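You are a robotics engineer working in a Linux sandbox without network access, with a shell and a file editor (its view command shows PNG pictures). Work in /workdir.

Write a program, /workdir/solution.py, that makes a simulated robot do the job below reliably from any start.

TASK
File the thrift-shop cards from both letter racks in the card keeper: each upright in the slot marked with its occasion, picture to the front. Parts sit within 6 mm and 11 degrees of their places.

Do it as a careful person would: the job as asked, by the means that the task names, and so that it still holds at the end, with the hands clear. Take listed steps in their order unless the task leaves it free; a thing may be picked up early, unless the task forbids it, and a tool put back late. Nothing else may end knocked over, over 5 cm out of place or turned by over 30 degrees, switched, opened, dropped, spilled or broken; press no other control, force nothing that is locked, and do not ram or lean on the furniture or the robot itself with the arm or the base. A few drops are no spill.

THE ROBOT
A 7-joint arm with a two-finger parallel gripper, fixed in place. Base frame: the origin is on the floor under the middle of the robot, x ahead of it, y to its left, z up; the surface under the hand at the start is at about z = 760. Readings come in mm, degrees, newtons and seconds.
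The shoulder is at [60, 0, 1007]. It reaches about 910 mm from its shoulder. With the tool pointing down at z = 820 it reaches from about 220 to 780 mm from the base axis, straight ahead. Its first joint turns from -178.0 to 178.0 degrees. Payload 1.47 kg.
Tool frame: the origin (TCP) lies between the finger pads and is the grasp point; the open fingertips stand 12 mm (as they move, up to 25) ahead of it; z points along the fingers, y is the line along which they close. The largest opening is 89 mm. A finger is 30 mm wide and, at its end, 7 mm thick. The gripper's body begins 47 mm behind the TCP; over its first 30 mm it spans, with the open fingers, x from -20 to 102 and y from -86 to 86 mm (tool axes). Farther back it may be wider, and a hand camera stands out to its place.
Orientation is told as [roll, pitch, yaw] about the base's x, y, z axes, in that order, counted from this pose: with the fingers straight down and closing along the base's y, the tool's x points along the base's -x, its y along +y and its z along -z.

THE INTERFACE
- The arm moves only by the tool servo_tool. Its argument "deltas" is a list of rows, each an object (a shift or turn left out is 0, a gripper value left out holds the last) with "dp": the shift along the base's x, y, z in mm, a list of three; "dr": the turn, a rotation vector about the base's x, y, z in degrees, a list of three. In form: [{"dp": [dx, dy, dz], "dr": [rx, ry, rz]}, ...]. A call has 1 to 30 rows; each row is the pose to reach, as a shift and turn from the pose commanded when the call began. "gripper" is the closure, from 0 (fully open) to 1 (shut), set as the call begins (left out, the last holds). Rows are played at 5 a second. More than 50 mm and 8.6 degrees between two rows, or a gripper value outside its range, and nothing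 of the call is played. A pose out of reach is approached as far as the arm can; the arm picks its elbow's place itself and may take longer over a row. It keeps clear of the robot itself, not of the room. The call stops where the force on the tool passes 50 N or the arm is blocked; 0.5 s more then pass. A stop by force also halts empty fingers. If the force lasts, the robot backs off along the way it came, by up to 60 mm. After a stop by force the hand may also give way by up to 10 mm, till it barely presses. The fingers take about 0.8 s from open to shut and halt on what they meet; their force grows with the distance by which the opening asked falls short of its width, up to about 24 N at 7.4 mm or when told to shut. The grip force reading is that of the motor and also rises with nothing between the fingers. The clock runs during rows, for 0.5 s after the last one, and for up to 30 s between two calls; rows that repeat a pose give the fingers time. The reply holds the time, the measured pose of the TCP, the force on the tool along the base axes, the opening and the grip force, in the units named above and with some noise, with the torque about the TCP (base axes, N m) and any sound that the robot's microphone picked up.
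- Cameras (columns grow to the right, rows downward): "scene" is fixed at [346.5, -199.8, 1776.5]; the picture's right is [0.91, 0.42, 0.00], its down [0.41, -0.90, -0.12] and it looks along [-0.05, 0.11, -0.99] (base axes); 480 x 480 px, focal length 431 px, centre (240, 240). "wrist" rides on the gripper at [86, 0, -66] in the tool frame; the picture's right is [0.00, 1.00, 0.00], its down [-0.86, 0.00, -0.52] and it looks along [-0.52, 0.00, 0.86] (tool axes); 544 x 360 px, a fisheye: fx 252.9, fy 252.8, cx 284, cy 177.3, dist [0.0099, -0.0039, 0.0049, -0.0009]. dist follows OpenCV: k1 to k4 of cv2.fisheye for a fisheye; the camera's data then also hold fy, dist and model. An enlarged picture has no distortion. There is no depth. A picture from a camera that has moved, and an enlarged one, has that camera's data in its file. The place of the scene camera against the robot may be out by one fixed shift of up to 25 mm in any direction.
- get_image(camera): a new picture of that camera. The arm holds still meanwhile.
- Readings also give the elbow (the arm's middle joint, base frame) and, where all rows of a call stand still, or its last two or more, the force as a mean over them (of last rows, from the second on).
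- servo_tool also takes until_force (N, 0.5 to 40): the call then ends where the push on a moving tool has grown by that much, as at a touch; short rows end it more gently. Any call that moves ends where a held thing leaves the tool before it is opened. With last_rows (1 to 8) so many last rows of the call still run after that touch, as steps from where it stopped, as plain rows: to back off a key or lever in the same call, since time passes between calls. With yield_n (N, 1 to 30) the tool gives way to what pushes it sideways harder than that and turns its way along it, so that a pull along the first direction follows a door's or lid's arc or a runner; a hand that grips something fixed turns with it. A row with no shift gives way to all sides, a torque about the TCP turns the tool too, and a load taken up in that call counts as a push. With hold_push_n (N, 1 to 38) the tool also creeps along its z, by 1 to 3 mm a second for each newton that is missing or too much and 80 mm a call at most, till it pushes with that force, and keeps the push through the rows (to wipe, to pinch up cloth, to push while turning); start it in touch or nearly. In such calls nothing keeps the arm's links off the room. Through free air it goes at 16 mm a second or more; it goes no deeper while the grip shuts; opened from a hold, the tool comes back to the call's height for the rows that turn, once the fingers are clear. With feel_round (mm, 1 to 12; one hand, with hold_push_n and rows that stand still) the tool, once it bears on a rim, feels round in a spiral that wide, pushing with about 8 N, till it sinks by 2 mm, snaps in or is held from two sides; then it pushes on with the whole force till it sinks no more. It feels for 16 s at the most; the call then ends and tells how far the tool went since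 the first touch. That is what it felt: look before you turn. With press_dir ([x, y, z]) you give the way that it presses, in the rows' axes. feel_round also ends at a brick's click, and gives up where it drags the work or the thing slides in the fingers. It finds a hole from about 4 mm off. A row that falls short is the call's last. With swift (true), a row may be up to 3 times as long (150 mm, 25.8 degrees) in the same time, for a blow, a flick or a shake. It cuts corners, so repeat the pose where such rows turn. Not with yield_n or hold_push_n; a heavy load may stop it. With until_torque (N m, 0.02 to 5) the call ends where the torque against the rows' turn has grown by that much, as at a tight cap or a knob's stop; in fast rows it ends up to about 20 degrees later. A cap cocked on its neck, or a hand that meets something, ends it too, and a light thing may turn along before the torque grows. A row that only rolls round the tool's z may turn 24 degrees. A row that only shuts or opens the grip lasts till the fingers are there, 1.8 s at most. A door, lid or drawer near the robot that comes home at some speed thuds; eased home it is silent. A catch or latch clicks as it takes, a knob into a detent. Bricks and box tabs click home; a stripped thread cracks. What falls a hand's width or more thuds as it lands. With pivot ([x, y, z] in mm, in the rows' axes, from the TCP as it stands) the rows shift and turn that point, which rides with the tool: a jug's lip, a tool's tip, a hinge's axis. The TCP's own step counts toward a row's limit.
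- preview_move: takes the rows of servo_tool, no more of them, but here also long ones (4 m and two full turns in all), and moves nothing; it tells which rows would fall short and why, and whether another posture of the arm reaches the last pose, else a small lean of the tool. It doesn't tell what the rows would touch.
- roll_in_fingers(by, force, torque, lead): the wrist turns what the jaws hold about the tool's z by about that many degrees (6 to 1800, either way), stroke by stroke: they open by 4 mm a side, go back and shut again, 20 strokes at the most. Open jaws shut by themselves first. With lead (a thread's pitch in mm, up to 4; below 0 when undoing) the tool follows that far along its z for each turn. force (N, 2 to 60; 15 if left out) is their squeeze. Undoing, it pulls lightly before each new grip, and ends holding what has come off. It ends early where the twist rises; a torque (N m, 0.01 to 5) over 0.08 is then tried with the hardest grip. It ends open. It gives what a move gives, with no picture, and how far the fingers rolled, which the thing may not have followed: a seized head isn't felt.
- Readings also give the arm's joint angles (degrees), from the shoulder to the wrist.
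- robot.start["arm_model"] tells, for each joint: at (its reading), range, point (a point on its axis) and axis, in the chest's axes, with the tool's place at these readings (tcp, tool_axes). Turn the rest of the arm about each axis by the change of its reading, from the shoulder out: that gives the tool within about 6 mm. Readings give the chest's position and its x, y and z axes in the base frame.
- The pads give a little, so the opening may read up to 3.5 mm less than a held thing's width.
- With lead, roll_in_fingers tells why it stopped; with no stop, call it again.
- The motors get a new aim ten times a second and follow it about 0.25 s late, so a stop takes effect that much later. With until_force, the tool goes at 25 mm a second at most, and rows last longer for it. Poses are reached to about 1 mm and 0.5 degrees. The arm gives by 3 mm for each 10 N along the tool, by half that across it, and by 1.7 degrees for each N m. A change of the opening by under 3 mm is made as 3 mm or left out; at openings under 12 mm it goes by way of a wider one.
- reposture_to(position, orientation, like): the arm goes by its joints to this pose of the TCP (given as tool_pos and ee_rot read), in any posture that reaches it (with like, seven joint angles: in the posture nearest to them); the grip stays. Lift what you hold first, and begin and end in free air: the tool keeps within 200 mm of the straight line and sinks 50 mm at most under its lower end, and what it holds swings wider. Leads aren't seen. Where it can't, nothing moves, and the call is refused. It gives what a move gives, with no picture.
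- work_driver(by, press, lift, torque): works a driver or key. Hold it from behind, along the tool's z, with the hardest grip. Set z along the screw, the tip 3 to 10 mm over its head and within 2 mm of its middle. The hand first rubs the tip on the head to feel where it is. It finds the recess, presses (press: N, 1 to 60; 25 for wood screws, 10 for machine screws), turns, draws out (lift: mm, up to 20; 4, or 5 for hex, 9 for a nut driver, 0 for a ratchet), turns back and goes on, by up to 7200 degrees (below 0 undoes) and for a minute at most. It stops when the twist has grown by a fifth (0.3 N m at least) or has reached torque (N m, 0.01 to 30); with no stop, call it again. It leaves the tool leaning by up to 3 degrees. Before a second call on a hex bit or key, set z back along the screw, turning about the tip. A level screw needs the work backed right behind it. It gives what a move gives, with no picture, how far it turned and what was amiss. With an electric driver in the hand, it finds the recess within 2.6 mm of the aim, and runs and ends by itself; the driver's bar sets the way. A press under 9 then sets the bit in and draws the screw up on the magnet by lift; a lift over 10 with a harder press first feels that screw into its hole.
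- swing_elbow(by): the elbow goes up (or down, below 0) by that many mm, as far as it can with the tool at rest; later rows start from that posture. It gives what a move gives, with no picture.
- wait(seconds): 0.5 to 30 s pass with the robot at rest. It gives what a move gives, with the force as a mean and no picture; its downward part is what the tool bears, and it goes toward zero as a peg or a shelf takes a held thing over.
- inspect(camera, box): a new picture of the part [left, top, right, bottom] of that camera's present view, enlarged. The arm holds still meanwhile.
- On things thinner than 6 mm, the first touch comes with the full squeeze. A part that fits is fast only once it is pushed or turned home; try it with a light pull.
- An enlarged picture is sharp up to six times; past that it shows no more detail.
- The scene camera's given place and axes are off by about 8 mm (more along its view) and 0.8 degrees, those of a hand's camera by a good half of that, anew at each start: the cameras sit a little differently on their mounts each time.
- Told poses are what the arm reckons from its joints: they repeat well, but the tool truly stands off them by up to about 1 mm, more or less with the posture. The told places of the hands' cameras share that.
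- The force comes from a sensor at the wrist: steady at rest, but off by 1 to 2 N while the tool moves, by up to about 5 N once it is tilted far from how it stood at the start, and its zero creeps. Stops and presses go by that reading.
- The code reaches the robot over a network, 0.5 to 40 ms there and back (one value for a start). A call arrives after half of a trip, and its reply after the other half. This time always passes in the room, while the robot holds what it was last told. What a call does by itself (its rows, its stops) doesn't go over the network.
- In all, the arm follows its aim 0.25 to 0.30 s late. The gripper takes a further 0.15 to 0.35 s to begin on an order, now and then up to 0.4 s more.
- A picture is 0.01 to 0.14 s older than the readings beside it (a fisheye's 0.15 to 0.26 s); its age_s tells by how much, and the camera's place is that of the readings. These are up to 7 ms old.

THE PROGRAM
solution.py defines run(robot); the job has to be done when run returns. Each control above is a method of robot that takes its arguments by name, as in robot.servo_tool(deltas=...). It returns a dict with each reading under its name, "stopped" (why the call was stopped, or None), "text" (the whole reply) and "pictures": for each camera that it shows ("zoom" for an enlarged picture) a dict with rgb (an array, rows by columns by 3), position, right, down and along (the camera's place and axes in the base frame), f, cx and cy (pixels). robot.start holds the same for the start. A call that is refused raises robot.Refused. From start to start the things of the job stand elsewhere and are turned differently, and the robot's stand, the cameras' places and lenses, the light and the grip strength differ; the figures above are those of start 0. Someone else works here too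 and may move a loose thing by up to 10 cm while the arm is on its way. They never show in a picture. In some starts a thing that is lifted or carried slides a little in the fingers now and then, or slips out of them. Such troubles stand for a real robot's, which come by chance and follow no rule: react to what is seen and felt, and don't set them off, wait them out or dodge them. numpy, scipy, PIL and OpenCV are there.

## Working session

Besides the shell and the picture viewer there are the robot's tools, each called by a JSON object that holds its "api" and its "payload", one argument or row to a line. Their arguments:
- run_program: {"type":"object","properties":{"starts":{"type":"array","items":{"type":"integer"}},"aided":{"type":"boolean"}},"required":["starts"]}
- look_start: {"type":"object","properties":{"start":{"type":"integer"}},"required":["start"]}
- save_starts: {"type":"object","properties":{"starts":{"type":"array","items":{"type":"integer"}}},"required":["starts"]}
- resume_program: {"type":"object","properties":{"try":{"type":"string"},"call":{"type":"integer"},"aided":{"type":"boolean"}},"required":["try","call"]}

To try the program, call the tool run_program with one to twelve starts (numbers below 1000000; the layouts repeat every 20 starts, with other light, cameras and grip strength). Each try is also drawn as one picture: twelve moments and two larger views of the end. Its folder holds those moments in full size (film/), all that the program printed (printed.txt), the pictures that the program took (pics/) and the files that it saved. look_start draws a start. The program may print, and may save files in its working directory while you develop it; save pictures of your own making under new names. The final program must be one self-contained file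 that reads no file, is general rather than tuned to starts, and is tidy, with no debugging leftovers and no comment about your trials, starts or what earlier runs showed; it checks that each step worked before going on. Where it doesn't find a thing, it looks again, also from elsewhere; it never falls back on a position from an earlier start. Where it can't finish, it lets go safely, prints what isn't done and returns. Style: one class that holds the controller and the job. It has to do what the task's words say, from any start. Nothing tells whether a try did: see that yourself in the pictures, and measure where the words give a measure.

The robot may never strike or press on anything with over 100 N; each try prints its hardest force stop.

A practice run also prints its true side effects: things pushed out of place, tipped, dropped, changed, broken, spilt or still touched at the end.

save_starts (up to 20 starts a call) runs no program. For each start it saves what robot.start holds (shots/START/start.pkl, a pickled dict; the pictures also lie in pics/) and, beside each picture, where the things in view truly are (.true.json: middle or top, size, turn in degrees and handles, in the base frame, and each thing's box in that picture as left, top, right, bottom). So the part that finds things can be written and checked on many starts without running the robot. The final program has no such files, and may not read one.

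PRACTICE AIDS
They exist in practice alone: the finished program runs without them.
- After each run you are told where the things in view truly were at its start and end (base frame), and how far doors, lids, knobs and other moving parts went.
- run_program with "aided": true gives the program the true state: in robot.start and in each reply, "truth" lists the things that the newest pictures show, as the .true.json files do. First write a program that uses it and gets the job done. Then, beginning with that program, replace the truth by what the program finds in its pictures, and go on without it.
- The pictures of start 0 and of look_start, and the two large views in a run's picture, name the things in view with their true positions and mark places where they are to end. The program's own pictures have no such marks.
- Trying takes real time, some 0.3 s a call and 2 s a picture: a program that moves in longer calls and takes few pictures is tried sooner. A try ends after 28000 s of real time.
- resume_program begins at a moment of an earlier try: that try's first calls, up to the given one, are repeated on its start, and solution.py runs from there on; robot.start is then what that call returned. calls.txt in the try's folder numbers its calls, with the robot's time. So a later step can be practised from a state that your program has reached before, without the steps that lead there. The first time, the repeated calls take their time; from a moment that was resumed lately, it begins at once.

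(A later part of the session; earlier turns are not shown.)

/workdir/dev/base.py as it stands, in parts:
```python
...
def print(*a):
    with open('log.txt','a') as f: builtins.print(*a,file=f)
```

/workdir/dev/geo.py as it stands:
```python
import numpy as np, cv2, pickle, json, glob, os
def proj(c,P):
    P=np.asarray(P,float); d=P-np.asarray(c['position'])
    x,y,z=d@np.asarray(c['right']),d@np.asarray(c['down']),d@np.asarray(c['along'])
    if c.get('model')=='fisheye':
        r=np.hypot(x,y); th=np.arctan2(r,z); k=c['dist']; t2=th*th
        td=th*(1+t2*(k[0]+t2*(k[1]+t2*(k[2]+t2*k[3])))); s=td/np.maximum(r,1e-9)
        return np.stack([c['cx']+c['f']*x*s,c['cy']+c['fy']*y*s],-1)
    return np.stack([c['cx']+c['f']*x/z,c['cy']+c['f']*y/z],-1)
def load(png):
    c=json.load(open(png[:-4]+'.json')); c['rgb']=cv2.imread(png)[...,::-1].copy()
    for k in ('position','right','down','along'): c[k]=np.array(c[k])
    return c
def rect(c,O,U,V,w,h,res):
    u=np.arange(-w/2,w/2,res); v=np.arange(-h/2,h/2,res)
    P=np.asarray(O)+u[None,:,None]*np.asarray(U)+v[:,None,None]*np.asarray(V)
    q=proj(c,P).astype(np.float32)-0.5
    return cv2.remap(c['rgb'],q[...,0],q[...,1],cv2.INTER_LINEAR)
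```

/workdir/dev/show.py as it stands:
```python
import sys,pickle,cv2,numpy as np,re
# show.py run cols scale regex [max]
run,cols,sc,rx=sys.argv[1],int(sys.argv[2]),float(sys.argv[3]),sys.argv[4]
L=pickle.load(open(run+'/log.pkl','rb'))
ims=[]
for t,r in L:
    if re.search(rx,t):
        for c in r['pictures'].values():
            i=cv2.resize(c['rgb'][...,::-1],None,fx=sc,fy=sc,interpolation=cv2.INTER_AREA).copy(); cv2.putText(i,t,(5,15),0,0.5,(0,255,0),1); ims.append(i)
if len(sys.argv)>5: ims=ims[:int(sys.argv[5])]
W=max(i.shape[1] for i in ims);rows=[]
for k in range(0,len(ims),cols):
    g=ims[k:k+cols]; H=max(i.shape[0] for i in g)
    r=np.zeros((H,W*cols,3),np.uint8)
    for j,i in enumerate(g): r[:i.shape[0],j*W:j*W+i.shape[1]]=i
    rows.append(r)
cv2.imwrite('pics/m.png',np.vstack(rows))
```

{"api": "run_program", "payload": {
  "starts": [1,2,3,4,5,6,7,8],
  "aided": true
}}

```text
start 1: the program ran to its end; ended at 282 s after 191 calls; force stops 0; side effects: none; picture: runs/005_start1/film.png
truly, at the start (base frame, mm): small halloween card middle [377.0, 229.0, 829.0], turned -96.0 degrees; small thank-you card middle [407.0, 225.0, 835.0], turned -96.0 degrees; small new home card middle [437.0, 222.0, 841.0], turned -96.0 degrees; small christmas card middle [467.0, 219.0, 847.0], turned -96.0 degrees; small new baby card middle [497.0, 215.0, 853.0], turned -96.0 degrees; small valentine card middle [526.0, 212.0, 859.0], turned -96.0 degrees; small wedding card middle [387.0, -303.0, 829.0], turned -88.0 degrees; small good luck card middle [417.0, -302.0, 835.0], turned -88.0 degrees; small birthday card middle [447.0, -301.0, 841.0], turned -88.0 degrees; small easter card middle [477.0, -300.0, 847.0], turned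 -88.0 degrees; small get-well card middle [507.0, -298.0, 853.0], turned -88.0 degrees; short letter rack middle [442.0, -301.0, 786.0], turned -88.0 degrees; journal cover middle [632.0, -485.0, 799.0], turned to -0.0 degrees (shut 0.0, open 192.0)
truly, at the end (base frame, mm): small halloween card middle [440.0, -94.0, 831.0], turned -90.0 degrees; small thank-you card middle [468.0, 12.0, 831.0], turned -90.0 degrees; small new home card middle [528.0, -93.0, 831.0], turned -90.0 degrees; small christmas card middle [401.0, 15.0, 831.0], turned -90.0 degrees; small new baby card middle [560.0, 14.0, 831.0], turned -90.0 degrees; small valentine card middle [462.0, -93.0, 831.0], turned -90.0 degrees; small wedding card middle [529.0, 11.0, 831.0], turned -90.0 degrees; small good luck card middle [499.0, -92.0, 831.0], turned -90.0 degrees; small birthday card middle [434.0, 13.0, 831.0], turned -90.0 degrees; small easter card middle [404.0, -92.0, 831.0], turned -90.0 degrees; small get-well card middle [496.0, 13.0, 831.0], turned -90.0 degrees; card keeper middle [480.0, -40.0, 776.0], turned -90.0 degrees; short letter rack middle [441.0, -301.0, 786.0], turned -88.0 degrees; long letter rack middle [447.0, 220.0, 789.0], turned -96.0 degrees
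truly, parts that move: journal cover turns from 0 (shut) to 192 (open) degrees: -0 at the start, -0 to -0 on the way, -0 at the end; front leaf of the bethlehem card turns from 0 (shut) to 180 (open) degrees: -0 at the start, -0 to -0 on the way, -0 at the end; front leaf of the gold-bordered star card turns from 0 (shut) to 180 (open) degrees: -0 at the start, -0 to -0 on the way, -0 at the end

start 2: the program ran to its end; ended at 260 s after 186 calls; force stops 0; side effects: none; picture: runs/005_start2/film.png
truly, at the start (base frame, mm): small halloween card middle [201.0, 593.0, 829.0], turned -56.0 degrees; small thank-you card middle [226.0, 610.0, 835.0], turned -56.0 degrees; small new home card middle [251.0, 627.0, 841.0], turned -56.0 degrees; small christmas card middle [276.0, 644.0, 847.0], turned -56.0 degrees; small new baby card middle [301.0, 660.0, 853.0], turned -56.0 degrees; small valentine card middle [326.0, 677.0, 859.0], turned -56.0 degrees; small wedding card middle [548.0, 179.0, 829.0], turned -35.0 degrees; small good luck card middle [565.0, 204.0, 835.0], turned -35.0 degrees; small birthday card middle [583.0, 228.0, 841.0], turned -35.0 degrees; small easter card middle [600.0, 253.0, 847.0], turned -35.0 degrees; small get-well card middle [617.0, 277.0, 853.0], turned -35.0 degrees; long letter rack middle [259.0, 632.0, 789.0], turned -56.0 degrees
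truly, at the end (base frame, mm): small halloween card middle [444.0, 385.0, 831.0], turned -45.0 degrees; small thank-you card middle [394.0, 481.0, 831.0], turned -45.0 degrees; small new home card middle [505.0, 447.0, 831.0], turned -45.0 degrees; small christmas card middle [356.0, 429.0, 841.0], turned -45.0 degrees; small new baby card middle [301.0, 651.0, 853.0], turned -55.0 degrees; small valentine card middle [326.0, 669.0, 859.0], turned -55.0 degrees; small wedding card middle [435.0, 526.0, 831.0], turned -45.0 degrees; small good luck card middle [488.0, 429.0, 831.0], turned -45.0 degrees; small birthday card middle [372.0, 461.0, 831.0], turned -45.0 degrees; small easter card middle [424.0, 365.0, 831.0], turned -45.0 degrees; small get-well card middle [409.0, 499.0, 831.0], turned -45.0 degrees; card keeper middle [438.0, 453.0, 776.0], turned -45.0 degrees; long letter rack middle [260.0, 622.0, 789.0], turned -55.0 degrees; short letter rack middle [581.0, 227.0, 786.0], turned -35.0 degrees
truly, parts that move: front leaf of the gold-bordered star card turns from 0 (shut) to 180 (open) degrees: -0 at the start, -0 to -0 on the way, -0 at the end; front leaf of the bethlehem card turns from 0 (shut) to 180 (open) degrees: -0 at the start, -0 to -0 on the way, -0 at the end; journal cover turns from 0 (shut) to 192 (open) degrees: -0 at the start, -0 to -0 on the way, -0 at the end; front leaf of the navy silent night card turns from 0 (shut) to 180 (open) degrees: -0 at the start, -0 to -0 on the way, -0 at the end

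start 3: the program ran to its end; ended at 281 s after 189 calls; force stops 0; side effects: none; picture: runs/005_start3/film.png
truly, at the start (base frame, mm): small halloween card middle [353.0, 269.0, 829.0], turned -77.0 degrees; small thank-you card middle [383.0, 276.0, 835.0], turned -77.0 degrees; small new home card middle [412.0, 283.0, 841.0], turned -77.0 degrees; small christmas card middle [441.0, 290.0, 847.0], turned -77.0 degrees; small new baby card middle [470.0, 296.0, 853.0], turned -77.0 degrees; small valentine card middle [500.0, 303.0, 859.0], turned -77.0 degrees; small wedding card middle [355.0, -256.0, 829.0], turned -97.0 degrees; small good luck card middle [385.0, -260.0, 835.0], turned -97.0 degrees; small birthday card middle [415.0, -263.0, 841.0], turned -97.0 degrees; small easter card middle [444.0, -267.0, 847.0], turned -97.0 degrees; small get-well card middle [474.0, -271.0, 853.0], turned -97.0 degrees; long letter rack middle [421.0, 285.0, 789.0], turned -77.0 degrees; card keeper middle [480.0, 10.0, 776.0], turned -90.0 degrees
truly, at the end (base frame, mm): small halloween card middle [431.0, -42.0, 831.0], turned -90.0 degrees; small thank-you card middle [468.0, 61.0, 831.0], turned -90.0 degrees; small new home card middle [526.0, -42.0, 831.0], turned -90.0 degrees; small christmas card middle [408.0, 62.0, 831.0], turned -90.0 degrees; small new baby card middle [559.0, 63.0, 831.0], turned -90.0 degrees; small valentine card middle [462.0, -42.0, 831.0], turned -90.0 degrees; small wedding card middle [522.0, 61.0, 831.0], turned -90.0 degrees; small good luck card middle [490.0, -43.0, 831.0], turned -90.0 degrees; small birthday card middle [431.0, 63.0, 831.0], turned -90.0 degrees; small easter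 card middle [405.0, -41.0, 831.0], turned -90.0 degrees; small get-well card middle [498.0, 62.0, 831.0], turned -90.0 degrees; card keeper middle [480.0, 10.0, 776.0], turned -90.0 degrees; short letter rack middle [410.0, -263.0, 786.0], turned -97.0 degrees; long letter rack middle [423.0, 285.0, 789.0], turned -77.0 degrees
truly, parts that move: front leaf of the bethlehem card turns from 0 (shut) to 180 (open) degrees: -0 at the start, -0 to -0 on the way, -0 at the end; front leaf of the gold-bordered star card turns from 0 (shut) to 180 (open) degrees: -0 at the start, -0 to -0 on the way, -0 at the end; journal cover turns from 0 (shut) to 192 (open) degrees: -0 at the start, -0 to -0 on the way, -0 at the end; front leaf of the navy silent night card turns from 0 (shut) to 180 (open) degrees: -0 at the start, -0 to -0 on the way, -0 at the end

start 4: the program ran to its end; ended at 281 s after 189 calls; force stops 0; side effects: none; picture: runs/005_start4/film.png
truly, at the start (base frame, mm): small halloween card middle [356.0, 308.0, 829.0], turned -87.0 degrees; small thank-you card middle [386.0, 309.0, 835.0], turned -87.0 degrees; small new home card middle [416.0, 311.0, 841.0], turned -87.0 degrees; small christmas card middle [446.0, 312.0, 847.0], turned -87.0 degrees; small new baby card middle [476.0, 314.0, 853.0], turned -87.0 degrees; small valentine card middle [506.0, 315.0, 859.0], turned -87.0 degrees; small wedding card middle [376.0, -209.0, 829.0], turned -85.0 degrees; small good luck card middle [406.0, -206.0, 835.0], turned -85.0 degrees; small birthday card middle [436.0, -203.0, 841.0], turned -85.0 degrees; small easter card middle [466.0, -201.0, 847.0], turned -85.0 degrees; small get-well card middle [496.0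, -198.0, 853.0], turned -85.0 degrees; long letter rack middle [425.0, 311.0, 789.0], turned -87.0 degrees; card keeper middle [480.0, 60.0, 776.0], turned -90.0 degrees; white coffee mug middle [772.0, 245.0, 820.0], turned -83.0 degrees; red coaster middle [775.0, 264.0, 762.0], turned -90.0 degrees
truly, at the end (base frame, mm): small halloween card middle [434.0, 8.0, 831.0], turned -90.0 degrees; small thank-you card middle [464.0, 112.0, 831.0], turned -90.0 degrees; small new home card middle [528.0, 8.0, 831.0], turned -90.0 degrees; small christmas card middle [403.0, 111.0, 831.0], turned -90.0 degrees; small new baby card middle [554.0, 113.0, 831.0], turned -90.0 degrees; small valentine card middle [462.0, 8.0, 831.0], turned -90.0 degrees; small wedding card middle [530.0, 113.0, 831.0], turned -90.0 degrees; small good luck card middle [494.0, 7.0, 831.0], turned -90.0 degrees; small birthday card middle [438.0, 113.0, 831.0], turned -90.0 degrees; small easter card middle [401.0, 8.0, 831.0], turned -90.0 degrees; small get-well card middle [491.0, 111.0, 831.0], turned -90.0 degrees; card keeper middle [480.0, 60.0, 776.0], turned -90.0 degrees; long letter rack middle [426.0, 311.0, 789.0], turned -87.0 degrees; short letter rack middle [430.0, -204.0, 786.0], turned -85.0 degrees
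truly, parts that move: front leaf of the bethlehem card turns from 0 (shut) to 180 (open) degrees: -0 at the start, -0 to -0 on the way, -0 at the end; front leaf of the gold-bordered star card turns from 0 (shut) to 180 (open) degrees: -0 at the start, -0 to -0 on the way, -0 at the end; journal cover turns from 0 (shut) to 192 (open) degrees: -0 at the start, -0 to -0 on the way, -0 at the end

start 5: the program ran to its end; ended at 280 s after 189 calls; force stops 0; side effects: none; picture: runs/005_start5/film.png
truly, at the start (base frame, mm): small halloween card middle [355.0, 212.0, 829.0], turned -94.0 degrees; small thank-you card middle [385.0, 210.0, 835.0], turned -94.0 degrees; small new home card middle [415.0, 209.0, 841.0], turned -94.0 degrees; small christmas card middle [445.0, 207.0, 847.0], turned -94.0 degrees; small new baby card middle [475.0, 205.0, 853.0], turned -94.0 degrees; small valentine card middle [505.0, 203.0, 859.0], turned -94.0 degrees; small wedding card middle [354.0, -302.0, 829.0], turned -94.0 degrees; small good luck card middle [383.0, -304.0, 835.0], turned -94.0 degrees; small birthday card middle [413.0, -306.0, 841.0], turned -94.0 degrees; small easter card middle [443.0, -308.0, 847.0], turned -94.0 degrees; small get-well card middle [473.0, -310.0, 853.0], turned -94.0 degrees; card keeper middle [430.0, -40.0, 776.0], turned -90.0 degrees; long letter rack middle [424.0, 208.0, 789.0], turned -94.0 degrees; white coffee mug middle [722.0, 145.0, 820.0], turned -83.0 degrees; short letter rack middle [408.0, -306.0, 786.0], turned -94.0 degrees
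truly, at the end (base frame, mm): small halloween card middle [381.0, -93.0, 831.0], turned -90.0 degrees; small thank-you card middle [419.0, 13.0, 831.0], turned -90.0 degrees; small new home card middle [473.0, -95.0, 831.0], turned -90.0 degrees; small christmas card middle [359.0, 12.0, 831.0], turned -90.0 degrees; small new baby card middle [502.0, 12.0, 831.0], turned -90.0 degrees; small valentine card middle [416.0, -92.0, 831.0], turned -90.0 degrees; small wedding card middle [471.0, 12.0, 831.0], turned -90.0 degrees; small good luck card middle [446.0, -93.0, 831.0], turned -90.0 degrees; small birthday card middle [386.0, 11.0, 831.0], turned -90.0 degrees; small easter card middle [351.0, -93.0, 831.0], turned -90.0 degrees; small get-well card middle [446.0, 13.0, 831.0], turned -91.0 degrees; card keeper middle [430.0, -40.0, 776.0], turned -90.0 degrees; long letter rack middle [431.0, 208.0, 789.0], turned -95.0 degrees; short letter rack middle [408.0, -306.0, 786.0], turned -94.0 degrees
truly, parts that move: front leaf of the gold-bordered star card turns from 0 (shut) to 180 (open) degrees: -0 at the start, -0 to -0 on the way, -0 at the end; front leaf of the bethlehem card turns from 0 (shut) to 180 (open) degrees: -0 at the start, -0 to -0 on the way, -0 at the end; journal cover turns from 0 (shut) to 192 (open) degrees: -0 at the start, -0 to -0 on the way, -0 at the end

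start 6: the program ran to its end; ended at 268 s after 187 calls; force stops 0; side effects: none; picture: runs/005_start6/film.png
truly, at the start (base frame, mm): small halloween card middle [406.0, 187.0, 829.0], turned -98.0 degrees; small thank-you card middle [436.0, 182.0, 835.0], turned -98.0 degrees; small new home card middle [466.0, 178.0, 841.0], turned -98.0 degrees; small christmas card middle [495.0, 174.0, 847.0], turned -98.0 degrees; small new baby card middle [525.0, 170.0, 853.0], turned -98.0 degrees; small valentine card middle [555.0, 165.0, 859.0], turned -98.0 degrees; small wedding card middle [371.0, -364.0, 829.0], turned -90.0 degrees; small good luck card middle [401.0, -364.0, 835.0], turned -90.0 degrees; small birthday card middle [431.0, -364.0, 841.0], turned -90.0 degrees; small easter card middle [461.0, -364.0, 847.0], turned -90.0 degrees; small get-well card middle [491.0, -363.0, 853.0], turned -90.0 degrees; card keeper middle [480.0, -90.0, 776.0], turned -90.0 degrees; short letter rack middle [425.0, -364.0, 786.0], turned -90.0 degrees; front leaf of the bethlehem card middle [762.0, -239.0, 772.0], turned to -0.0 degrees (shut 0.0, open 180.0); long letter rack middle [475.0, 177.0, 789.0], turned -98.0 degrees; front leaf of the gold-bordered star card middle [785.0, -182.0, 768.0], turned to -0.0 degrees (shut 0.0, open 180.0)
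truly, at the end (base frame, mm): small halloween card middle [436.0, -143.0, 831.0], turned -90.0 degrees; small thank-you card middle [460.0, -36.0, 831.0], turned -90.0 degrees; small new home card middle [528.0, -143.0, 831.0], turned -90.0 degrees; small christmas card middle [400.0, -38.0, 831.0], turned -90.0 degrees; small new baby card middle [559.0, -37.0, 831.0], turned -90.0 degrees; small valentine card middle [460.0, -142.0, 831.0], turned -90.0 degrees; small wedding card middle [529.0, -35.0, 831.0], turned -90.0 degrees; small good luck card middle [404.0, -362.0, 835.0], turned -90.0 degrees; small birthday card middle [432.0, -37.0, 831.0], turned -90.0 degrees; small easter card middle [407.0, -145.0, 831.0], turned -90.0 degrees; small get-well card middle [490.0, -37.0, 831.0], turned -90.0 degrees; card keeper middle [480.0, -90.0, 776.0], turned -90.0 degrees; short letter rack middle [428.0, -363.0, 786.0], turned -90.0 degrees; long letter rack middle [476.0, 177.0, 789.0], turned -98.0 degrees
truly, parts that move: front leaf of the bethlehem card turns from 0 (shut) to 180 (open) degrees: -0 at the start, -0 to -0 on the way, -0 at the end; front leaf of the gold-bordered star card turns from 0 (shut) to 180 (open) degrees: -0 at the start, -0 to -0 on the way, -0 at the end; journal cover turns from 0 (shut) to 192 (open) degrees: -0 at the start, -0 to -0 on the way, -0 at the end; front leaf of the navy silent night card turns from 0 (shut) to 180 (open) degrees: -0 at the start, -0 to -0 on the way, -0 at the end

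start 7: the program ran to its end; ended at 278 s after 188 calls; force stops 0; side effects: none; picture: runs/005_start7/film.png
truly, at the start (base frame, mm): small halloween card middle [89.0, 482.0, 829.0], turned -45.0 degrees; small thank-you card middle [110.0, 504.0, 835.0], turned -45.0 degrees; small new home card middle [132.0, 525.0, 841.0], turned -45.0 degrees; small christmas card middle [153.0, 546.0, 847.0], turned -45.0 degrees; small new baby card middle [174.0, 568.0, 853.0], turned -45.0 degrees; small valentine card middle [195.0, 589.0, 859.0], turned -45.0 degrees; small wedding card middle [485.0, 135.0, 829.0], turned -45.0 degrees; small good luck card middle [507.0, 156.0, 835.0], turned -45.0 degrees; small birthday card middle [528.0, 177.0, 841.0], turned -45.0 degrees; small easter card middle [549.0, 198.0, 847.0], turned -45.0 degrees; small get-well card middle [570.0, 219.0, 853.0], turned -45.0 degrees; long letter rack middle [138.0, 532.0, 789.0], turned -45.0 degrees; card keeper middle [368.0, 382.0, 776.0], turned -45.0 degrees
truly, at the end (base frame, mm): small halloween card middle [372.0, 313.0, 831.0], turned -45.0 degrees; small thank-you card middle [322.0, 411.0, 831.0], turned -45.0 degrees; small new home card middle [434.0, 375.0, 831.0], turned -45.0 degrees; small christmas card middle [280.0, 370.0, 831.0], turned -45.0 degrees; small new baby card middle [387.0, 476.0, 831.0], turned -45.0 degrees; small valentine card middle [391.0, 331.0, 831.0], turned -45.0 degrees; small wedding card middle [361.0, 447.0, 831.0], turned -45.0 degrees; small good luck card middle [413.0, 353.0, 831.0], turned -45.0 degrees; small birthday card middle [301.0, 390.0, 831.0], turned -45.0 degrees; small easter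 card middle [356.0, 295.0, 831.0], turned -45.0 degrees; small get-well card middle [344.0, 432.0, 831.0], turned -45.0 degrees; card keeper middle [368.0, 382.0, 776.0], turned -45.0 degrees; short letter rack middle [524.0, 173.0, 786.0], turned -45.0 degrees; long letter rack middle [138.0, 532.0, 789.0], turned -45.0 degrees
truly, parts that move: front leaf of the bethlehem card turns from 0 (shut) to 180 (open) degrees: -0 at the start, -0 to -0 on the way, -0 at the end; front leaf of the gold-bordered star card turns from 0 (shut) to 180 (open) degrees: -0 at the start, -0 to -0 on the way, -0 at the end; journal cover turns from 0 (shut) to 192 (open) degrees: -0 at the start, -0 to -0 on the way, -0 at the end; front leaf of the navy silent night card turns from 0 (shut) to 180 (open) degrees: -0 at the start, -0 to -0 on the way, -0 at the end

start 8: the program ran to its end; ended at 275 s after 187 calls; force stops 0; side effects: none; picture: runs/005_start8/film.png
truly, at the start (base frame, mm): small halloween card middle [361.0, 280.0, 829.0], turned -100.0 degrees; small thank-you card middle [390.0, 275.0, 835.0], turned -100.0 degrees; small new home card middle [420.0, 270.0, 841.0], turned -100.0 degrees; small christmas card middle [449.0, 265.0, 847.0], turned -100.0 degrees; small new baby card middle [479.0, 259.0, 853.0], turned -100.0 degrees; small valentine card middle [508.0, 254.0, 859.0], turned -100.0 degrees; small wedding card middle [399.0, -259.0, 829.0], turned -88.0 degrees; small good luck card middle [429.0, -258.0, 835.0], turned -88.0 degrees; small birthday card middle [459.0, -257.0, 841.0], turned -88.0 degrees; small easter card middle [489.0, -256.0, 847.0], turned -88.0 degrees; small get-well card middle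 [519.0, -255.0, 853.0], turned -88.0 degrees; long letter rack middle [429.0, 268.0, 789.0], turned -100.0 degrees; clear plastic bag middle [701.0, 466.0, 762.0]; card keeper middle [480.0, 10.0, 776.0], turned -90.0 degrees; pink journaling card middle [562.0, 645.0, 760.0], turned -93.0 degrees
truly, at the end (base frame, mm): small halloween card middle [436.0, -42.0, 831.0], turned -90.0 degrees; small thank-you card middle [467.0, 61.0, 831.0], turned -90.0 degrees; small new home card middle [421.0, 270.0, 841.0], turned -100.0 degrees; small christmas card middle [402.0, 62.0, 831.0], turned -90.0 degrees; small new baby card middle [553.0, 62.0, 831.0], turned -90.0 degrees; small valentine card middle [468.0, -44.0, 831.0], turned -90.0 degrees; small wedding card middle [526.0, 65.0, 831.0], turned -90.0 degrees; small good luck card middle [490.0, -42.0, 831.0], turned -90.0 degrees; small birthday card middle [440.0, 62.0, 831.0], turned -90.0 degrees; small easter card middle [401.0, -41.0, 831.0], turned -90.0 degrees; small get-well card middle [491.0, 64.0, 831.0], turned -90.0 degrees; card keeper middle [480.0, 10.0, 776.0], turned -90.0 degrees; long letter rack middle [430.0, 268.0, 789.0], turned -100.0 degrees; short letter rack middle [456.0, -257.0, 786.0], turned -88.0 degrees
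truly, parts that move: front leaf of the bethlehem card turns from 0 (shut) to 180 (open) degrees: -0 at the start, -0 to -0 on the way, -0 at the end; front leaf of the gold-bordered star card turns from 0 (shut) to 180 (open) degrees: -0 at the start, -0 to -0 on the way, -0 at the end; journal cover turns from 0 (shut) to 192 (open) degrees: -0 at the start, -0 to -0 on the way, -0 at the end
```

```bash
cd /workdir; grep -H -E "DROP|MOVED|LOST|STOP" -A1 runs/005_start*/log.txt | cut -c1-330; echo; cat runs/005_start2/log.txt | cut -c1-260 | tail -22
```

```text
runs/005_start2/log.txt:DROPPED {'name': 'small valentine card', 'centre': [326.0, 677.0, 859.0], 'size': [89.0, 1.0, 127.0], 'yaw': -56.0, 'tilt': 6, 'foot_top_z': [796.0, 922.0]}
runs/005_start2/log.txt-new baby ([0.0, -0.2, 0.0], None) ([-0.2, 0.0, -0.3], 0.0, 20.0) ([-0.1, 0.1, 0.2], None) 0.0 19.7 inhand [-26.5 191.7 -88.7] -56.0 6 [790.0, 916.0] [438.0, 453.0, 776.0]
runs/005_start2/log.txt:DROPPED {'name': 'small new baby card', 'centre': [301.0, 660.0, 853.0], 'size': [89.0, 1.0, 127.0], 'yaw': -56.0, 'tilt': 6, 'foot_top_z': [790.0, 916.0]}
runs/005_start2/log.txt-christmas ([0.2, 0.0, 0.2], None) ([0.4, 0.0, 0.2], 0.7, 19.5) ([0.6, 0.0, 0.0], None) 0.7 19.6 inhand [  0.4   1.3 -65.8] -45.0 2 [809.0, 939.0] [438.0, 453.0, 776.0]
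--
runs/005_start6/log.txt:DROPPED {'name': 'small good luck card', 'centre': [403.0, -362.0, 835.0], 'size': [89.0, 1.0, 127.0], 'yaw': -90.0, 'tilt': 6, 'foot_top_z': [772.0, 898.0]}
runs/005_start6/log.txt-wedding ([0.1, 0.3, -0.2], None) ([-1.4, -0.1, -0.4], 1.1, 18.0) ([0.2, 0.3, -0.5], None) 0.8 17.1 inhand [  0.1   1.2 -71.4] -90.0 1 [804.0, 932.0] [480.0, -90.0, 776.0]
--
runs/005_start8/log.txt:DROPPED {'name': 'small new home card', 'centre': [420.0, 270.0, 841.0], 'size': [89.0, 1.0, 127.0], 'yaw': -100.0, 'tilt': 6, 'foot_top_z': [778.0, 904.0]}
runs/005_start8/log.txt-thank-you ([-0.8, -0.1, 0.4], None) ([-1.2, 0.1, 0.3], 1.2, 23.4) ([-0.3, 0.0, 0.2], None) 0.8 23.1 inhand [  0.2  -1.  -66.2] -90.0 0 [811.0, 938.0] [480.0, 10.0, 776.0]

good luck ([-0.1, 0.1, 0.1], None) ([-0.3, -0.5, 0.3], 0.7, 19.0) ([0.0, 0.4, 0.1], None) 0.7 19.0 inhand [  0.6   0.1 -66.1] -45.0 0 [810.0, 937.0] [438.0, 453.0, 776.0]
   ins [485.8, 426.8, 898.3] [-0.1, 0.1, 0.5] stopped in row 20: the force on the tool
   filed [3.40e+00 2.00e-01 8.31e+02] -45.0 3 [768.0, 895.0]
wedding ([-0.1, 0.0, 0.0], None) ([-0.5, -1.8, 0.5], 0.7, 19.8) ([0.0, 0.2, 0.1], None) 0.7 19.2 inhand [ -0.3   1.4 -67. ] -45.0 0 [810.0, 937.0] [438.0, 453.0, 776.0]
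   ins [432.4, 522.4, 898.6] [-0.2, -0.2, 0.7] stopped in row 20: the force on the tool
   filed [  4.5   1.2 831. ] -45.0 4 [768.0, 895.0]
valentine ([-0.2, -0.1, 0.3], None) ([-0.1, -0.1, 0.2], 0.0, 19.0) ([0.0, -0.1, 0.0], None) 0.0 19.6 inhand [ 94.1 290.3 -81.3] -56.0 6 [796.0, 922.0] [438.0, 453.0, 776.0]
DROPPED {'name': 'small valentine card', 'centre': [326.0, 677.0, 859.0], 'size': [89.0, 1.0, 127.0], 'yaw': -56.0, 'tilt': 6, 'foot_top_z': [796.0, 922.0]}
new baby ([0.0, -0.2, 0.0], None) ([-0.2, 0.0, -0.3], 0.0, 20.0) ([-0.1, 0.1, 0.2], None) 0.0 19.7 inhand [-26.5 191.7 -88.7] -56.0 6 [790.0, 916.0] [438.0, 453.0, 776.0]
DROPPED {'name': 'small new baby card', 'centre': [301.0, 660.0, 853.0], 'size': [89.0, 1.0, 127.0], 'yaw': -56.0, 'tilt': 6, 'foot_top_z': [790.0, 916.0]}
christmas ([0.2, 0.0, 0.2], None) ([0.4, 0.0, 0.2], 0.7, 19.5) ([0.6, 0.0, 0.0], None) 0.7 19.6 inhand [  0.4   1.3 -65.8] -45.0 2 [809.0, 939.0] [438.0, 453.0, 776.0]
   ins [348.0, 437.7, 919.6] [0.1, -0.2, 1.0] stopped in row 10: the force on the tool
   filed [  0.  -11.5 841. ] -45.0 16 [768.0, 915.0]
new home ([0.1, -0.3, 0.2], None) ([0.2, -0.3, 0.1], 1.2, 19.9) ([-0.1, 0.1, 0.1], None) 0.7 19.0 inhand [ -0.2   0.6 -65.7] -45.0 0 [810.0, 937.0] [438.0, 453.0, 776.0]
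   ins [507.1, 447.7, 897.7] [0.0, -0.2, 0.8] stopped in row 20: the force on the tool
   filed [ -1.9   0.9 831. ] -45.0 1 [768.0, 895.0]
thank-you ([0.0, 0.0, 0.0], None) ([0.0, -0.2, 0.6], 0.7, 19.5) ([0.2, 0.1, 0.1], None) 0.7 19.9 inhand [ -0.1  -0.5 -66.1] -45.0 0 [810.0, 937.0] [438.0, 453.0, 776.0]
   ins [391.0, 479.2, 898.2] [-0.1, 0.0, 0.9] stopped in row 20: the force on the tool
   filed [  3.7  -1.6 831. ] -45.0 4 [768.0, 895.0]
halloween ([0.0, 0.0, 0.3], None) ([-0.5, 0.0, 0.5], 1.2, 19.1) ([0.2, -0.1, 0.1], None) 0.7 19.1 inhand [  0.3  -0.4 -66.3] -45.0 0 [811.0, 938.0] [438.0, 453.0, 776.0]
   ins [443.8, 384.6, 897.6] [0.1, 0.2, 0.9] stopped in row 20: the force on the tool
   filed [1.20e+00 2.00e-01 8.31e+02] -45.0 0 [768.0, 895.0]
```

```bash
cd /workdir; for s in 1 3 4 5 6 7 8; do echo "== $s"; grep -E "inhand" runs/005_start$s/log.txt | sed -E 's/\(\[[^]]*\], None\) //; s/\[[0-9]{3}\.0, -?[0-9]+\.0, 776\.0\]//' | cut -c1-170; done | awk '{print}' | python3 -c "
import sys,re
for l in sys.stdin:
    if l.startswith('=='): print(l.strip()); continue
    m=re.search(r'inhand \[(.*?)\] (\S+) (\S+) \[(.*?)\]',l); v=[float(x) for x in m.group(1).split()]
    if abs(v[1])>1.8 or abs(v[2]+66.5)>2 or m.group(3)!='0': print(l.strip())
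"; sed -n 5,10p runs/005_start6/log.txt | cut -c1-200; grep -A3 -B3 "good luck (" runs/005_start6/log.txt | cut -c1-220;  grep -A1 "new home (" runs/005_start8/log.txt | cut -c1-220; grep -n -B1 -A12 "" runs/005_start2/calls.txt | sed -n '95,115p' | cut -c1-200
```

```text
== 1
== 3
easter ([-0.9, 0.6, 0.4], 0.8, 23.3) ([0.1, 0.4, -0.3], None) 0.8 23.5 inhand [  0.1   1.4 -74.1] -90.0 1 [802.0, 931.0]
birthday ([-0.5, 0.2, 0.2], 0.8, 23.6) ([-0.2, 0.4, -0.3], None) 0.8 23.6 inhand [  0.4   1.3 -66.2] -90.0 1 [810.0, 938.0]
good luck ([0.0, 0.3, -0.1], 0.8, 23.1) ([-0.1, 0.3, -0.5], None) 0.8 23.1 inhand [  0.3  -0.2 -66.6] -90.0 1 [809.0, 937.0]
new home ([-0.8, 0.5, 0.4], 0.8, 23.0) ([-0.1, 0.0, 0.1], None) 0.8 23.2 inhand [ -0.3   0.5 -69.2] -90.0 0 [808.0, 935.0]
== 4
good luck ([0.6, -0.1, 0.3], 0.7, 23.1) ([-0.1, -0.3, -0.3], None) 0.7 23.5 inhand [  0.   -1.2 -66.4] -90.0 1 [809.0, 937.0]
== 5
get-well ([0.0, 0.1, 0.1], 1.1, 23.7) ([-0.1, 0.0, -0.1], None) 0.7 23.6 inhand [  0.5   1.  -66.2] -91.0 1 [810.0, 938.0]
== 6
get-well ([-0.4, -0.7, -0.3], 0.8, 17.7) ([-0.4, 0.2, -0.4], None) 0.8 17.7 inhand [ -0.3   0.4 -70.2] -90.0 0 [806.0, 934.0]
birthday ([-1.4, 0.6, 0.8], 0.8, 17.7) ([0.2, 0.2, -0.5], None) 0.8 17.8 inhand [  0.5  -0.1 -69.9] -90.0 0 [806.0, 933.0]
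get-well ([-0.1, 0.5, 0.3], None) ([-0.4, -0.7, -0.3], 0.8, 17.7) ([-0.4, 0.2, -0.4], None) 0.8 17.7 inhand [ -0.3   0.4 -70.2] -90.0 0 [806.0, 934.0] [480.0, -90.0, 776.0]
   ins [495.7, -38.0, 901.5] [0.3, 0.6, 0.1] stopped in row 18: the force on the tool
   filed [-5.00e+00  5.00e-01  8.31e+02] -90.0 6 [768.0, 894.0]
easter ([0.1, 0.3, 0.6], None) ([-0.6, 0.5, -0.2], 0.8, 17.2) ([-0.2, 0.4, -0.3], None) 0.8 17.7 inhand [  0.2  -0.7 -67.4] -90.0 0 [811.0, 938.0] [480.0, -90.0, 776.0]
   ins [406.1, -142.6, 898.3] [-0.3, 0.2, 0.7] stopped in row 20: the force on the tool
   filed [  2.   -2.5 831. ] -90.0 1 [768.0, 895.0]
birthday ([0.3, 0.4, -0.1], None) ([-1.4, 0.6, 0.8], 0.8, 17.7) ([0.2, 0.2, -0.5], None) 0.8 17.8 inhand [  0.5  -0.1 -69.9] -90.0 0 [806.0, 933.0] [480.0, -90.0, 776.0]
   ins [435.0, -37.4, 902.0] [-0.2, 0.4, 0.2] stopped in row 17: the force on the tool
   filed [-3.00e+00  5.00e-01  8.31e+02] -90.0 2 [768.0, 895.0]
good luck ([0.0, 0.2, -0.2], None) ([-0.7, 0.6, -0.2], 1.1, 17.6) ([-0.1, 0.5, -0.4], 'stopped in row 4: the held thing left the tool; the commanded pose is now the measured one') 0.0 18.4 inhand [ -92.4 -219.8 -104.3] -
DROPPED {'name': 'small good luck card', 'centre': [403.0, -362.0, 835.0], 'size': [89.0, 1.0, 127.0], 'yaw': -90.0, 'tilt': 6, 'foot_top_z': [772.0, 898.0]}
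wedding ([0.1, 0.3, -0.2], None) ([-1.4, -0.1, -0.4], 1.1, 18.0) ([0.2, 0.3, -0.5], None) 0.8 17.1 inhand [  0.1   1.2 -71.4] -90.0 1 [804.0, 932.0] [480.0, -90.0, 776.0]
   ins [525.3, -37.8, 903.7] [-0.6, 0.9, 1.3] stopped in row 17: the force on the tool
new home ([-0.5, 0.0, 0.2], None) ([-1.0, -0.1, 0.3], 0.8, 23.7) ([-0.3, 0.0, 0.0], 'stopped in row 4: the held thing left the tool; the commanded pose is now the measured one') 0.0 22.7 inhand [-104.3  311.3  -98.7] -10
DROPPED {'name': 'small new home card', 'centre': [420.0, 270.0, 841.0], 'size': [89.0, 1.0, 127.0], 'yaw': -100.0, 'tilt': 6, 'foot_top_z': [778.0, 904.0]}
95:95 141.8 s servo_tool
96:96 141.8 s get_image
97:97 141.9 s inspect
98:98 143.2 s servo_tool
99:99 143.9 s servo_tool
100:100 144.0 s inspect
101:101 145.1 s servo_tool
102:102 146.4 s servo_tool
103:103 147.1 s servo_tool
104:104 147.9 s servo_tool
105:105 150.1 s servo_tool
106:106 151.6 s servo_tool
107:107 151.6 s inspect
108:108 153.4 s servo_tool
109:109 153.4 s get_image
110:110 153.4 s get_image
111:111 154.8 s servo_tool
112:112 155.6 s servo_tool
113:113 155.6 s inspect
114:114 158.8 s servo_tool
115:115 160.1 s servo_toolTraceback (most recent call last):
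  File "<string>", line 5, in <module>
    m=re.search(r'inhand \[(.*?)\] (\S+) (\S+) \[(.*?)\]',l); v=[float(x) for x in m.group(1).split()]
                                                                                   ^^^^^^^
AttributeError: 'NoneType' object has no attribute 'group'
```

```bash
cd /workdir; python3 - <<'E'
import pickle,numpy as np
L=pickle.load(open('runs/005_start2/log.pkl','rb'))
for t,r in L:
    if t.startswith('hover') or t.startswith('rackside'):
        c=list(r['pictures'].values())[0]; print(t,c['position'],c['along'])
E
python3 dev/show.py runs/005_start2 3 0.8 'hover (vale|new b|chris)|(held|filed) chris|racksidez'
```

```text
rackside [ 670.9  168.1 1126.5] [-0.4256  0.2959 -0.8551]
racksidez [ 670.9  168.1 1126.5] [-0.4256  0.2958 -0.8552]
hover get-well [ 698.9  241.9 1032.4] [-0.4809  0.2234 -0.8478]
hover easter [ 681.5  219.2 1026.2] [-0.4746  0.218  -0.8528]
hover birthday [ 664.6  196.3 1020.4] [-0.4755  0.2221 -0.8512]
hover good luck [ 647.6  170.4 1014.9] [-0.4707  0.2201 -0.8544]
hover wedding [ 632.8  147.  1008.7] [-0.4774  0.2218 -0.8502]
rackside [ 321.6  545.4 1125.3] [-0.2889  0.4337 -0.8534]
racksidez [ 321.4  545.4 1125.3] [-0.2891  0.4335 -0.8535]
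hover valentine [ 323.   546.6 1123.8] [-0.2887  0.4339 -0.8535]
hover new baby [ 436.4  490.7 1124.1] [-0.3684  0.3756 -0.8504]
hover christmas [ 382.   530.7 1085.2] [-0.3627  0.3784 -0.8516]
hover new home [ 317.9  557.1 1020.8] [-0.3719  0.3726 -0.8502]
hover thank-you [ 292.6  541.2 1013.5] [-0.3768  0.3703 -0.8491]
hover halloween [ 267.2  522.8 1008.8] [-0.366   0.3747 -0.8518]
```

View /workdir/pics/m.png

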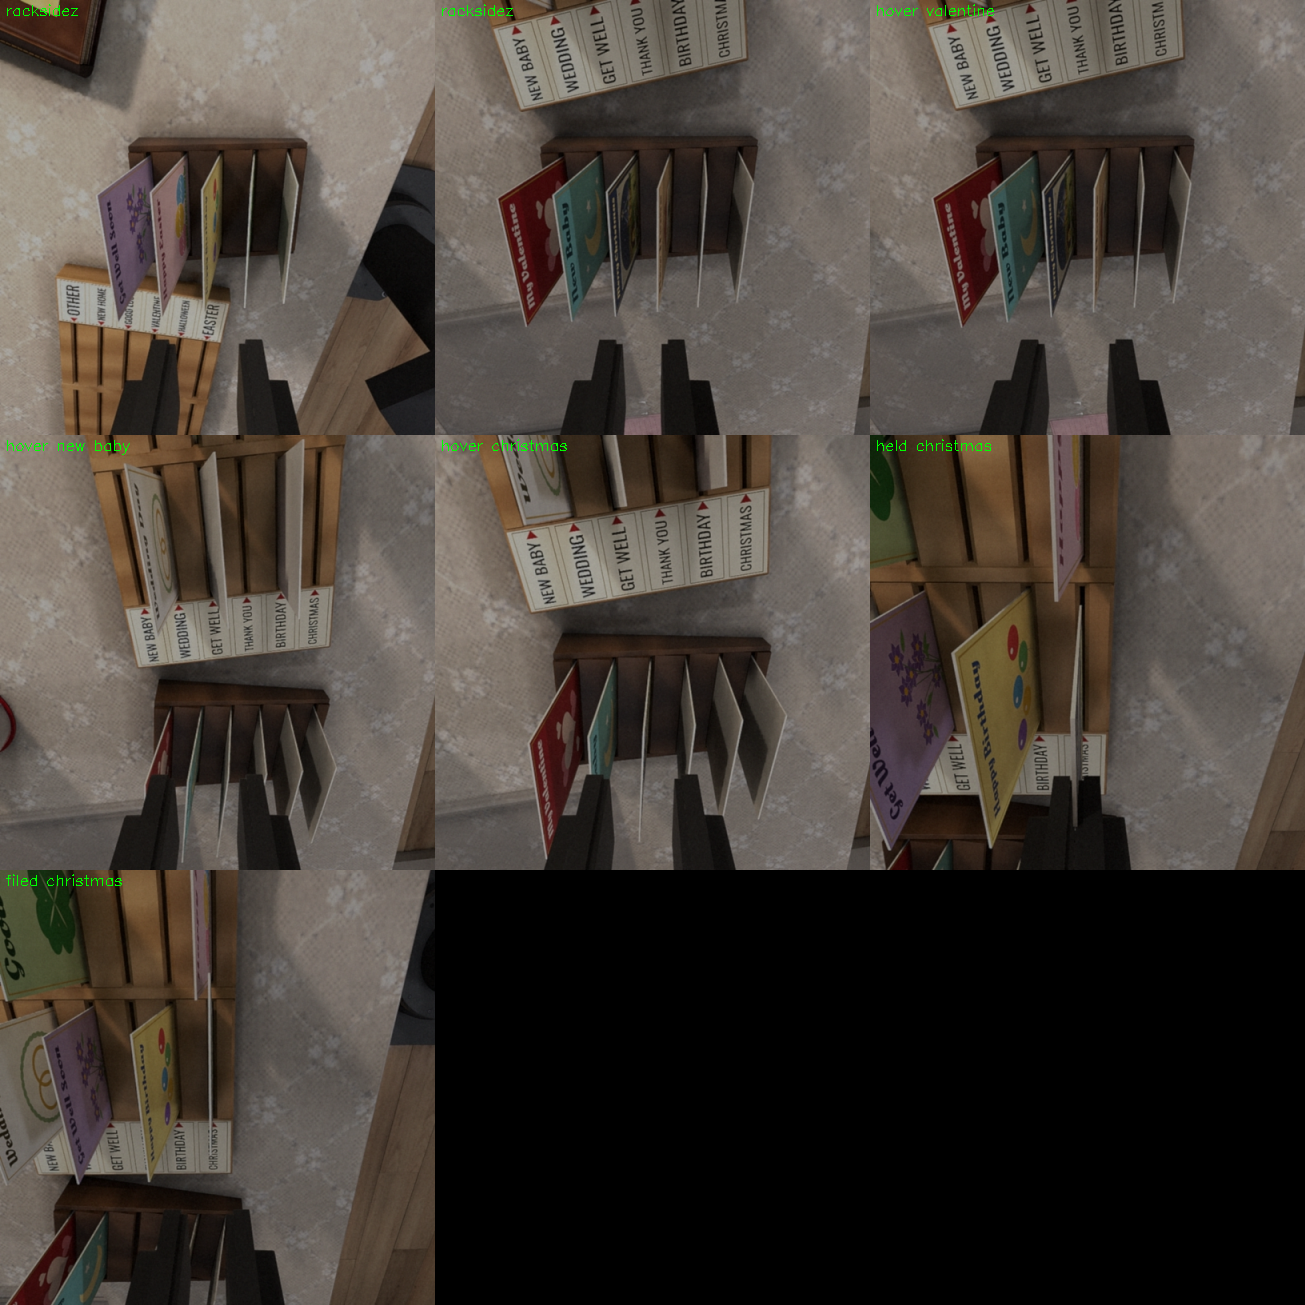

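```bash
cd /workdir
cat > dev/cal.py <<'E'
import sys; sys.path.insert(0,'dev')
from geo import *
from scipy.spatial.transform import Rotation as Rot
from scipy.optimize import least_squares
np.set_printoptions(precision=2,suppress=True,linewidth=200)
def corr(c,d):
    A=np.stack([c['right'],c['down'],c['along']],1)
    U,_,V=np.linalg.svd(A); A=U@V
    B=A@Rot.from_rotvec(d[3:],degrees=True).as_matrix()
    return dict(c,position=c['position']+A@d[:3],right=B[:,0],down=B[:,1],along=B[:,2])
def reds(rgb):
    f=rgb.astype(np.float32)+4
    red=np.log(f[...,0]/f[...,1])-0.5*np.abs(np.log(f[...,1]/f[...,2]))
    n,lab,st,ce=cv2.connectedComponentsWithStats((red>0.55).astype(np.uint8))
    out=[]
    for i in range(1,n):
        if 8<st[i,4]<900:
            m=cv2.dilate((lab==i).astype(np.uint8),np.ones((5,5)))>0
            w=np.clip(f[...,0]-f[...,1]-np.abs(f[...,1]-f[...,2]),0,None)*m
            w=np.clip(w-0.2*w.max(),0,None)
            ys,xs=np.nonzero(w); out.append([np.average(xs,weights=w[ys,xs])+.5,np.average(ys,weights=w[ys,xs])+.5])
    return np.array(out)
def arrows(k,U,pitch=30):
    P=np.array([[(r-2.5)*pitch,s*U,0] for s in (1,-1) for r in range(6)])
    return P@Rot.from_euler('z',k[3],degrees=True).as_matrix().T+k[:3]
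def calib(run,U=None,verbose=True):
    L=pickle.load(open(run+'/log.pkl','rb'))
    V=[(r['pictures']['zoom'],r) for t,r in L if t.startswith('calz')]
    K=[t for _,r in V for t in r['truth'] if t['name']=='card keeper'][0]
    k0=np.array([*K['centre'][:2],792,K['yaw']+90.])
    obs=[]
    for c,_ in V:
        q=reds(c['rgb']); p=proj(c,arrows(k0,104))
        D=np.linalg.norm(p[:,None]-q[None],axis=2); j=D.argmin(1); ok=D.min(1)<20
        obs.append((c,np.nonzero(ok)[0],q[j[ok]]))
    def res(x):
        return np.concatenate([(proj(corr(c,x[:6]),arrows(x[6:10],U or x[10],30 if U else x[11])[i])-q).ravel() for c,i,q in obs])
    s=least_squares(res,np.r_[np.zeros(6),k0,104,30],loss='soft_l1',f_scale=0.5)
    if verbose: print(run,[len(o[1]) for o in obs],'d',s.x[:6],'k',s.x[6:10]-k0,s.x[10:],'rms',np.sqrt(np.mean(s.fun**2)).round(2))
    return s.x
if __name__=='__main__':
    for r in sorted(glob.glob('runs/00[45]_*')): calib(r)
E
python3 dev/cal.py; python3 dev/show.py runs/005_start3 4 0.7 'calz'
```

```text
runs/004_start0 [12, 6, 10, 12] d [ 2.55  1.2   2.52 -0.11  0.46 -0.26] k [-0.21 -0.59  1.35 -0.09] [106.63  30.09] rms 1.78
runs/005_start1 [12, 12, 12, 11] d [-4.16  4.61 -8.8  -0.16  0.34 -0.77] k [-0.4   0.87  0.65  0.77] [106.23  29.98] rms 1.47
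runs/005_start2 [12, 6, 12, 12] d [ 3.69  0.35  0.72 -0.01  0.02  0.37] k [ 0.83 -0.75  1.79 -0.25] [106.58  30.07] rms 0.16
runs/005_start3 [10, 8, 9, 12] d [-1.41 -0.34 -6.71 -0.07  0.04  0.26] k [-0.51  0.99  1.75 -0.4 ] [107.06  30.18] rms 0.15
runs/005_start4 [10, 7, 8, 12] d [-1.25 -0.5  -1.15 -0.3  -0.06  0.83] k [ 0.68  0.38  2.   -0.62] [106.55  30.09] rms 0.19
runs/005_start5 [12, 8, 10, 12] d [-2.05  5.61  1.96 -0.23  0.02 -0.95] k [-0.92  1.3   3.17  1.14] [106.79  30.13] rms 4.03
runs/005_start6 [12, 12, 12, 12] d [-0.27  0.58  1.66 -0.23 -0.19 -0.5 ] k [-0.83 -1.23  2.37  0.11] [106.34  30.01] rms 0.15
runs/005_start7 [10, 6, 8, 11] d [-3.48  1.89 -8.62  0.37  0.32 -0.04] k [-0.61 -0.69  2.18  0.31] [106.79  30.13] rms 2.22
runs/005_start8 [12, 12, 12, 12] d [ 0.63  2.65 -2.85  0.24 -0.01  0.4 ] k [-0.67 -1.33  1.14 -0.18] [106.43  30.04] rms 0.21
```

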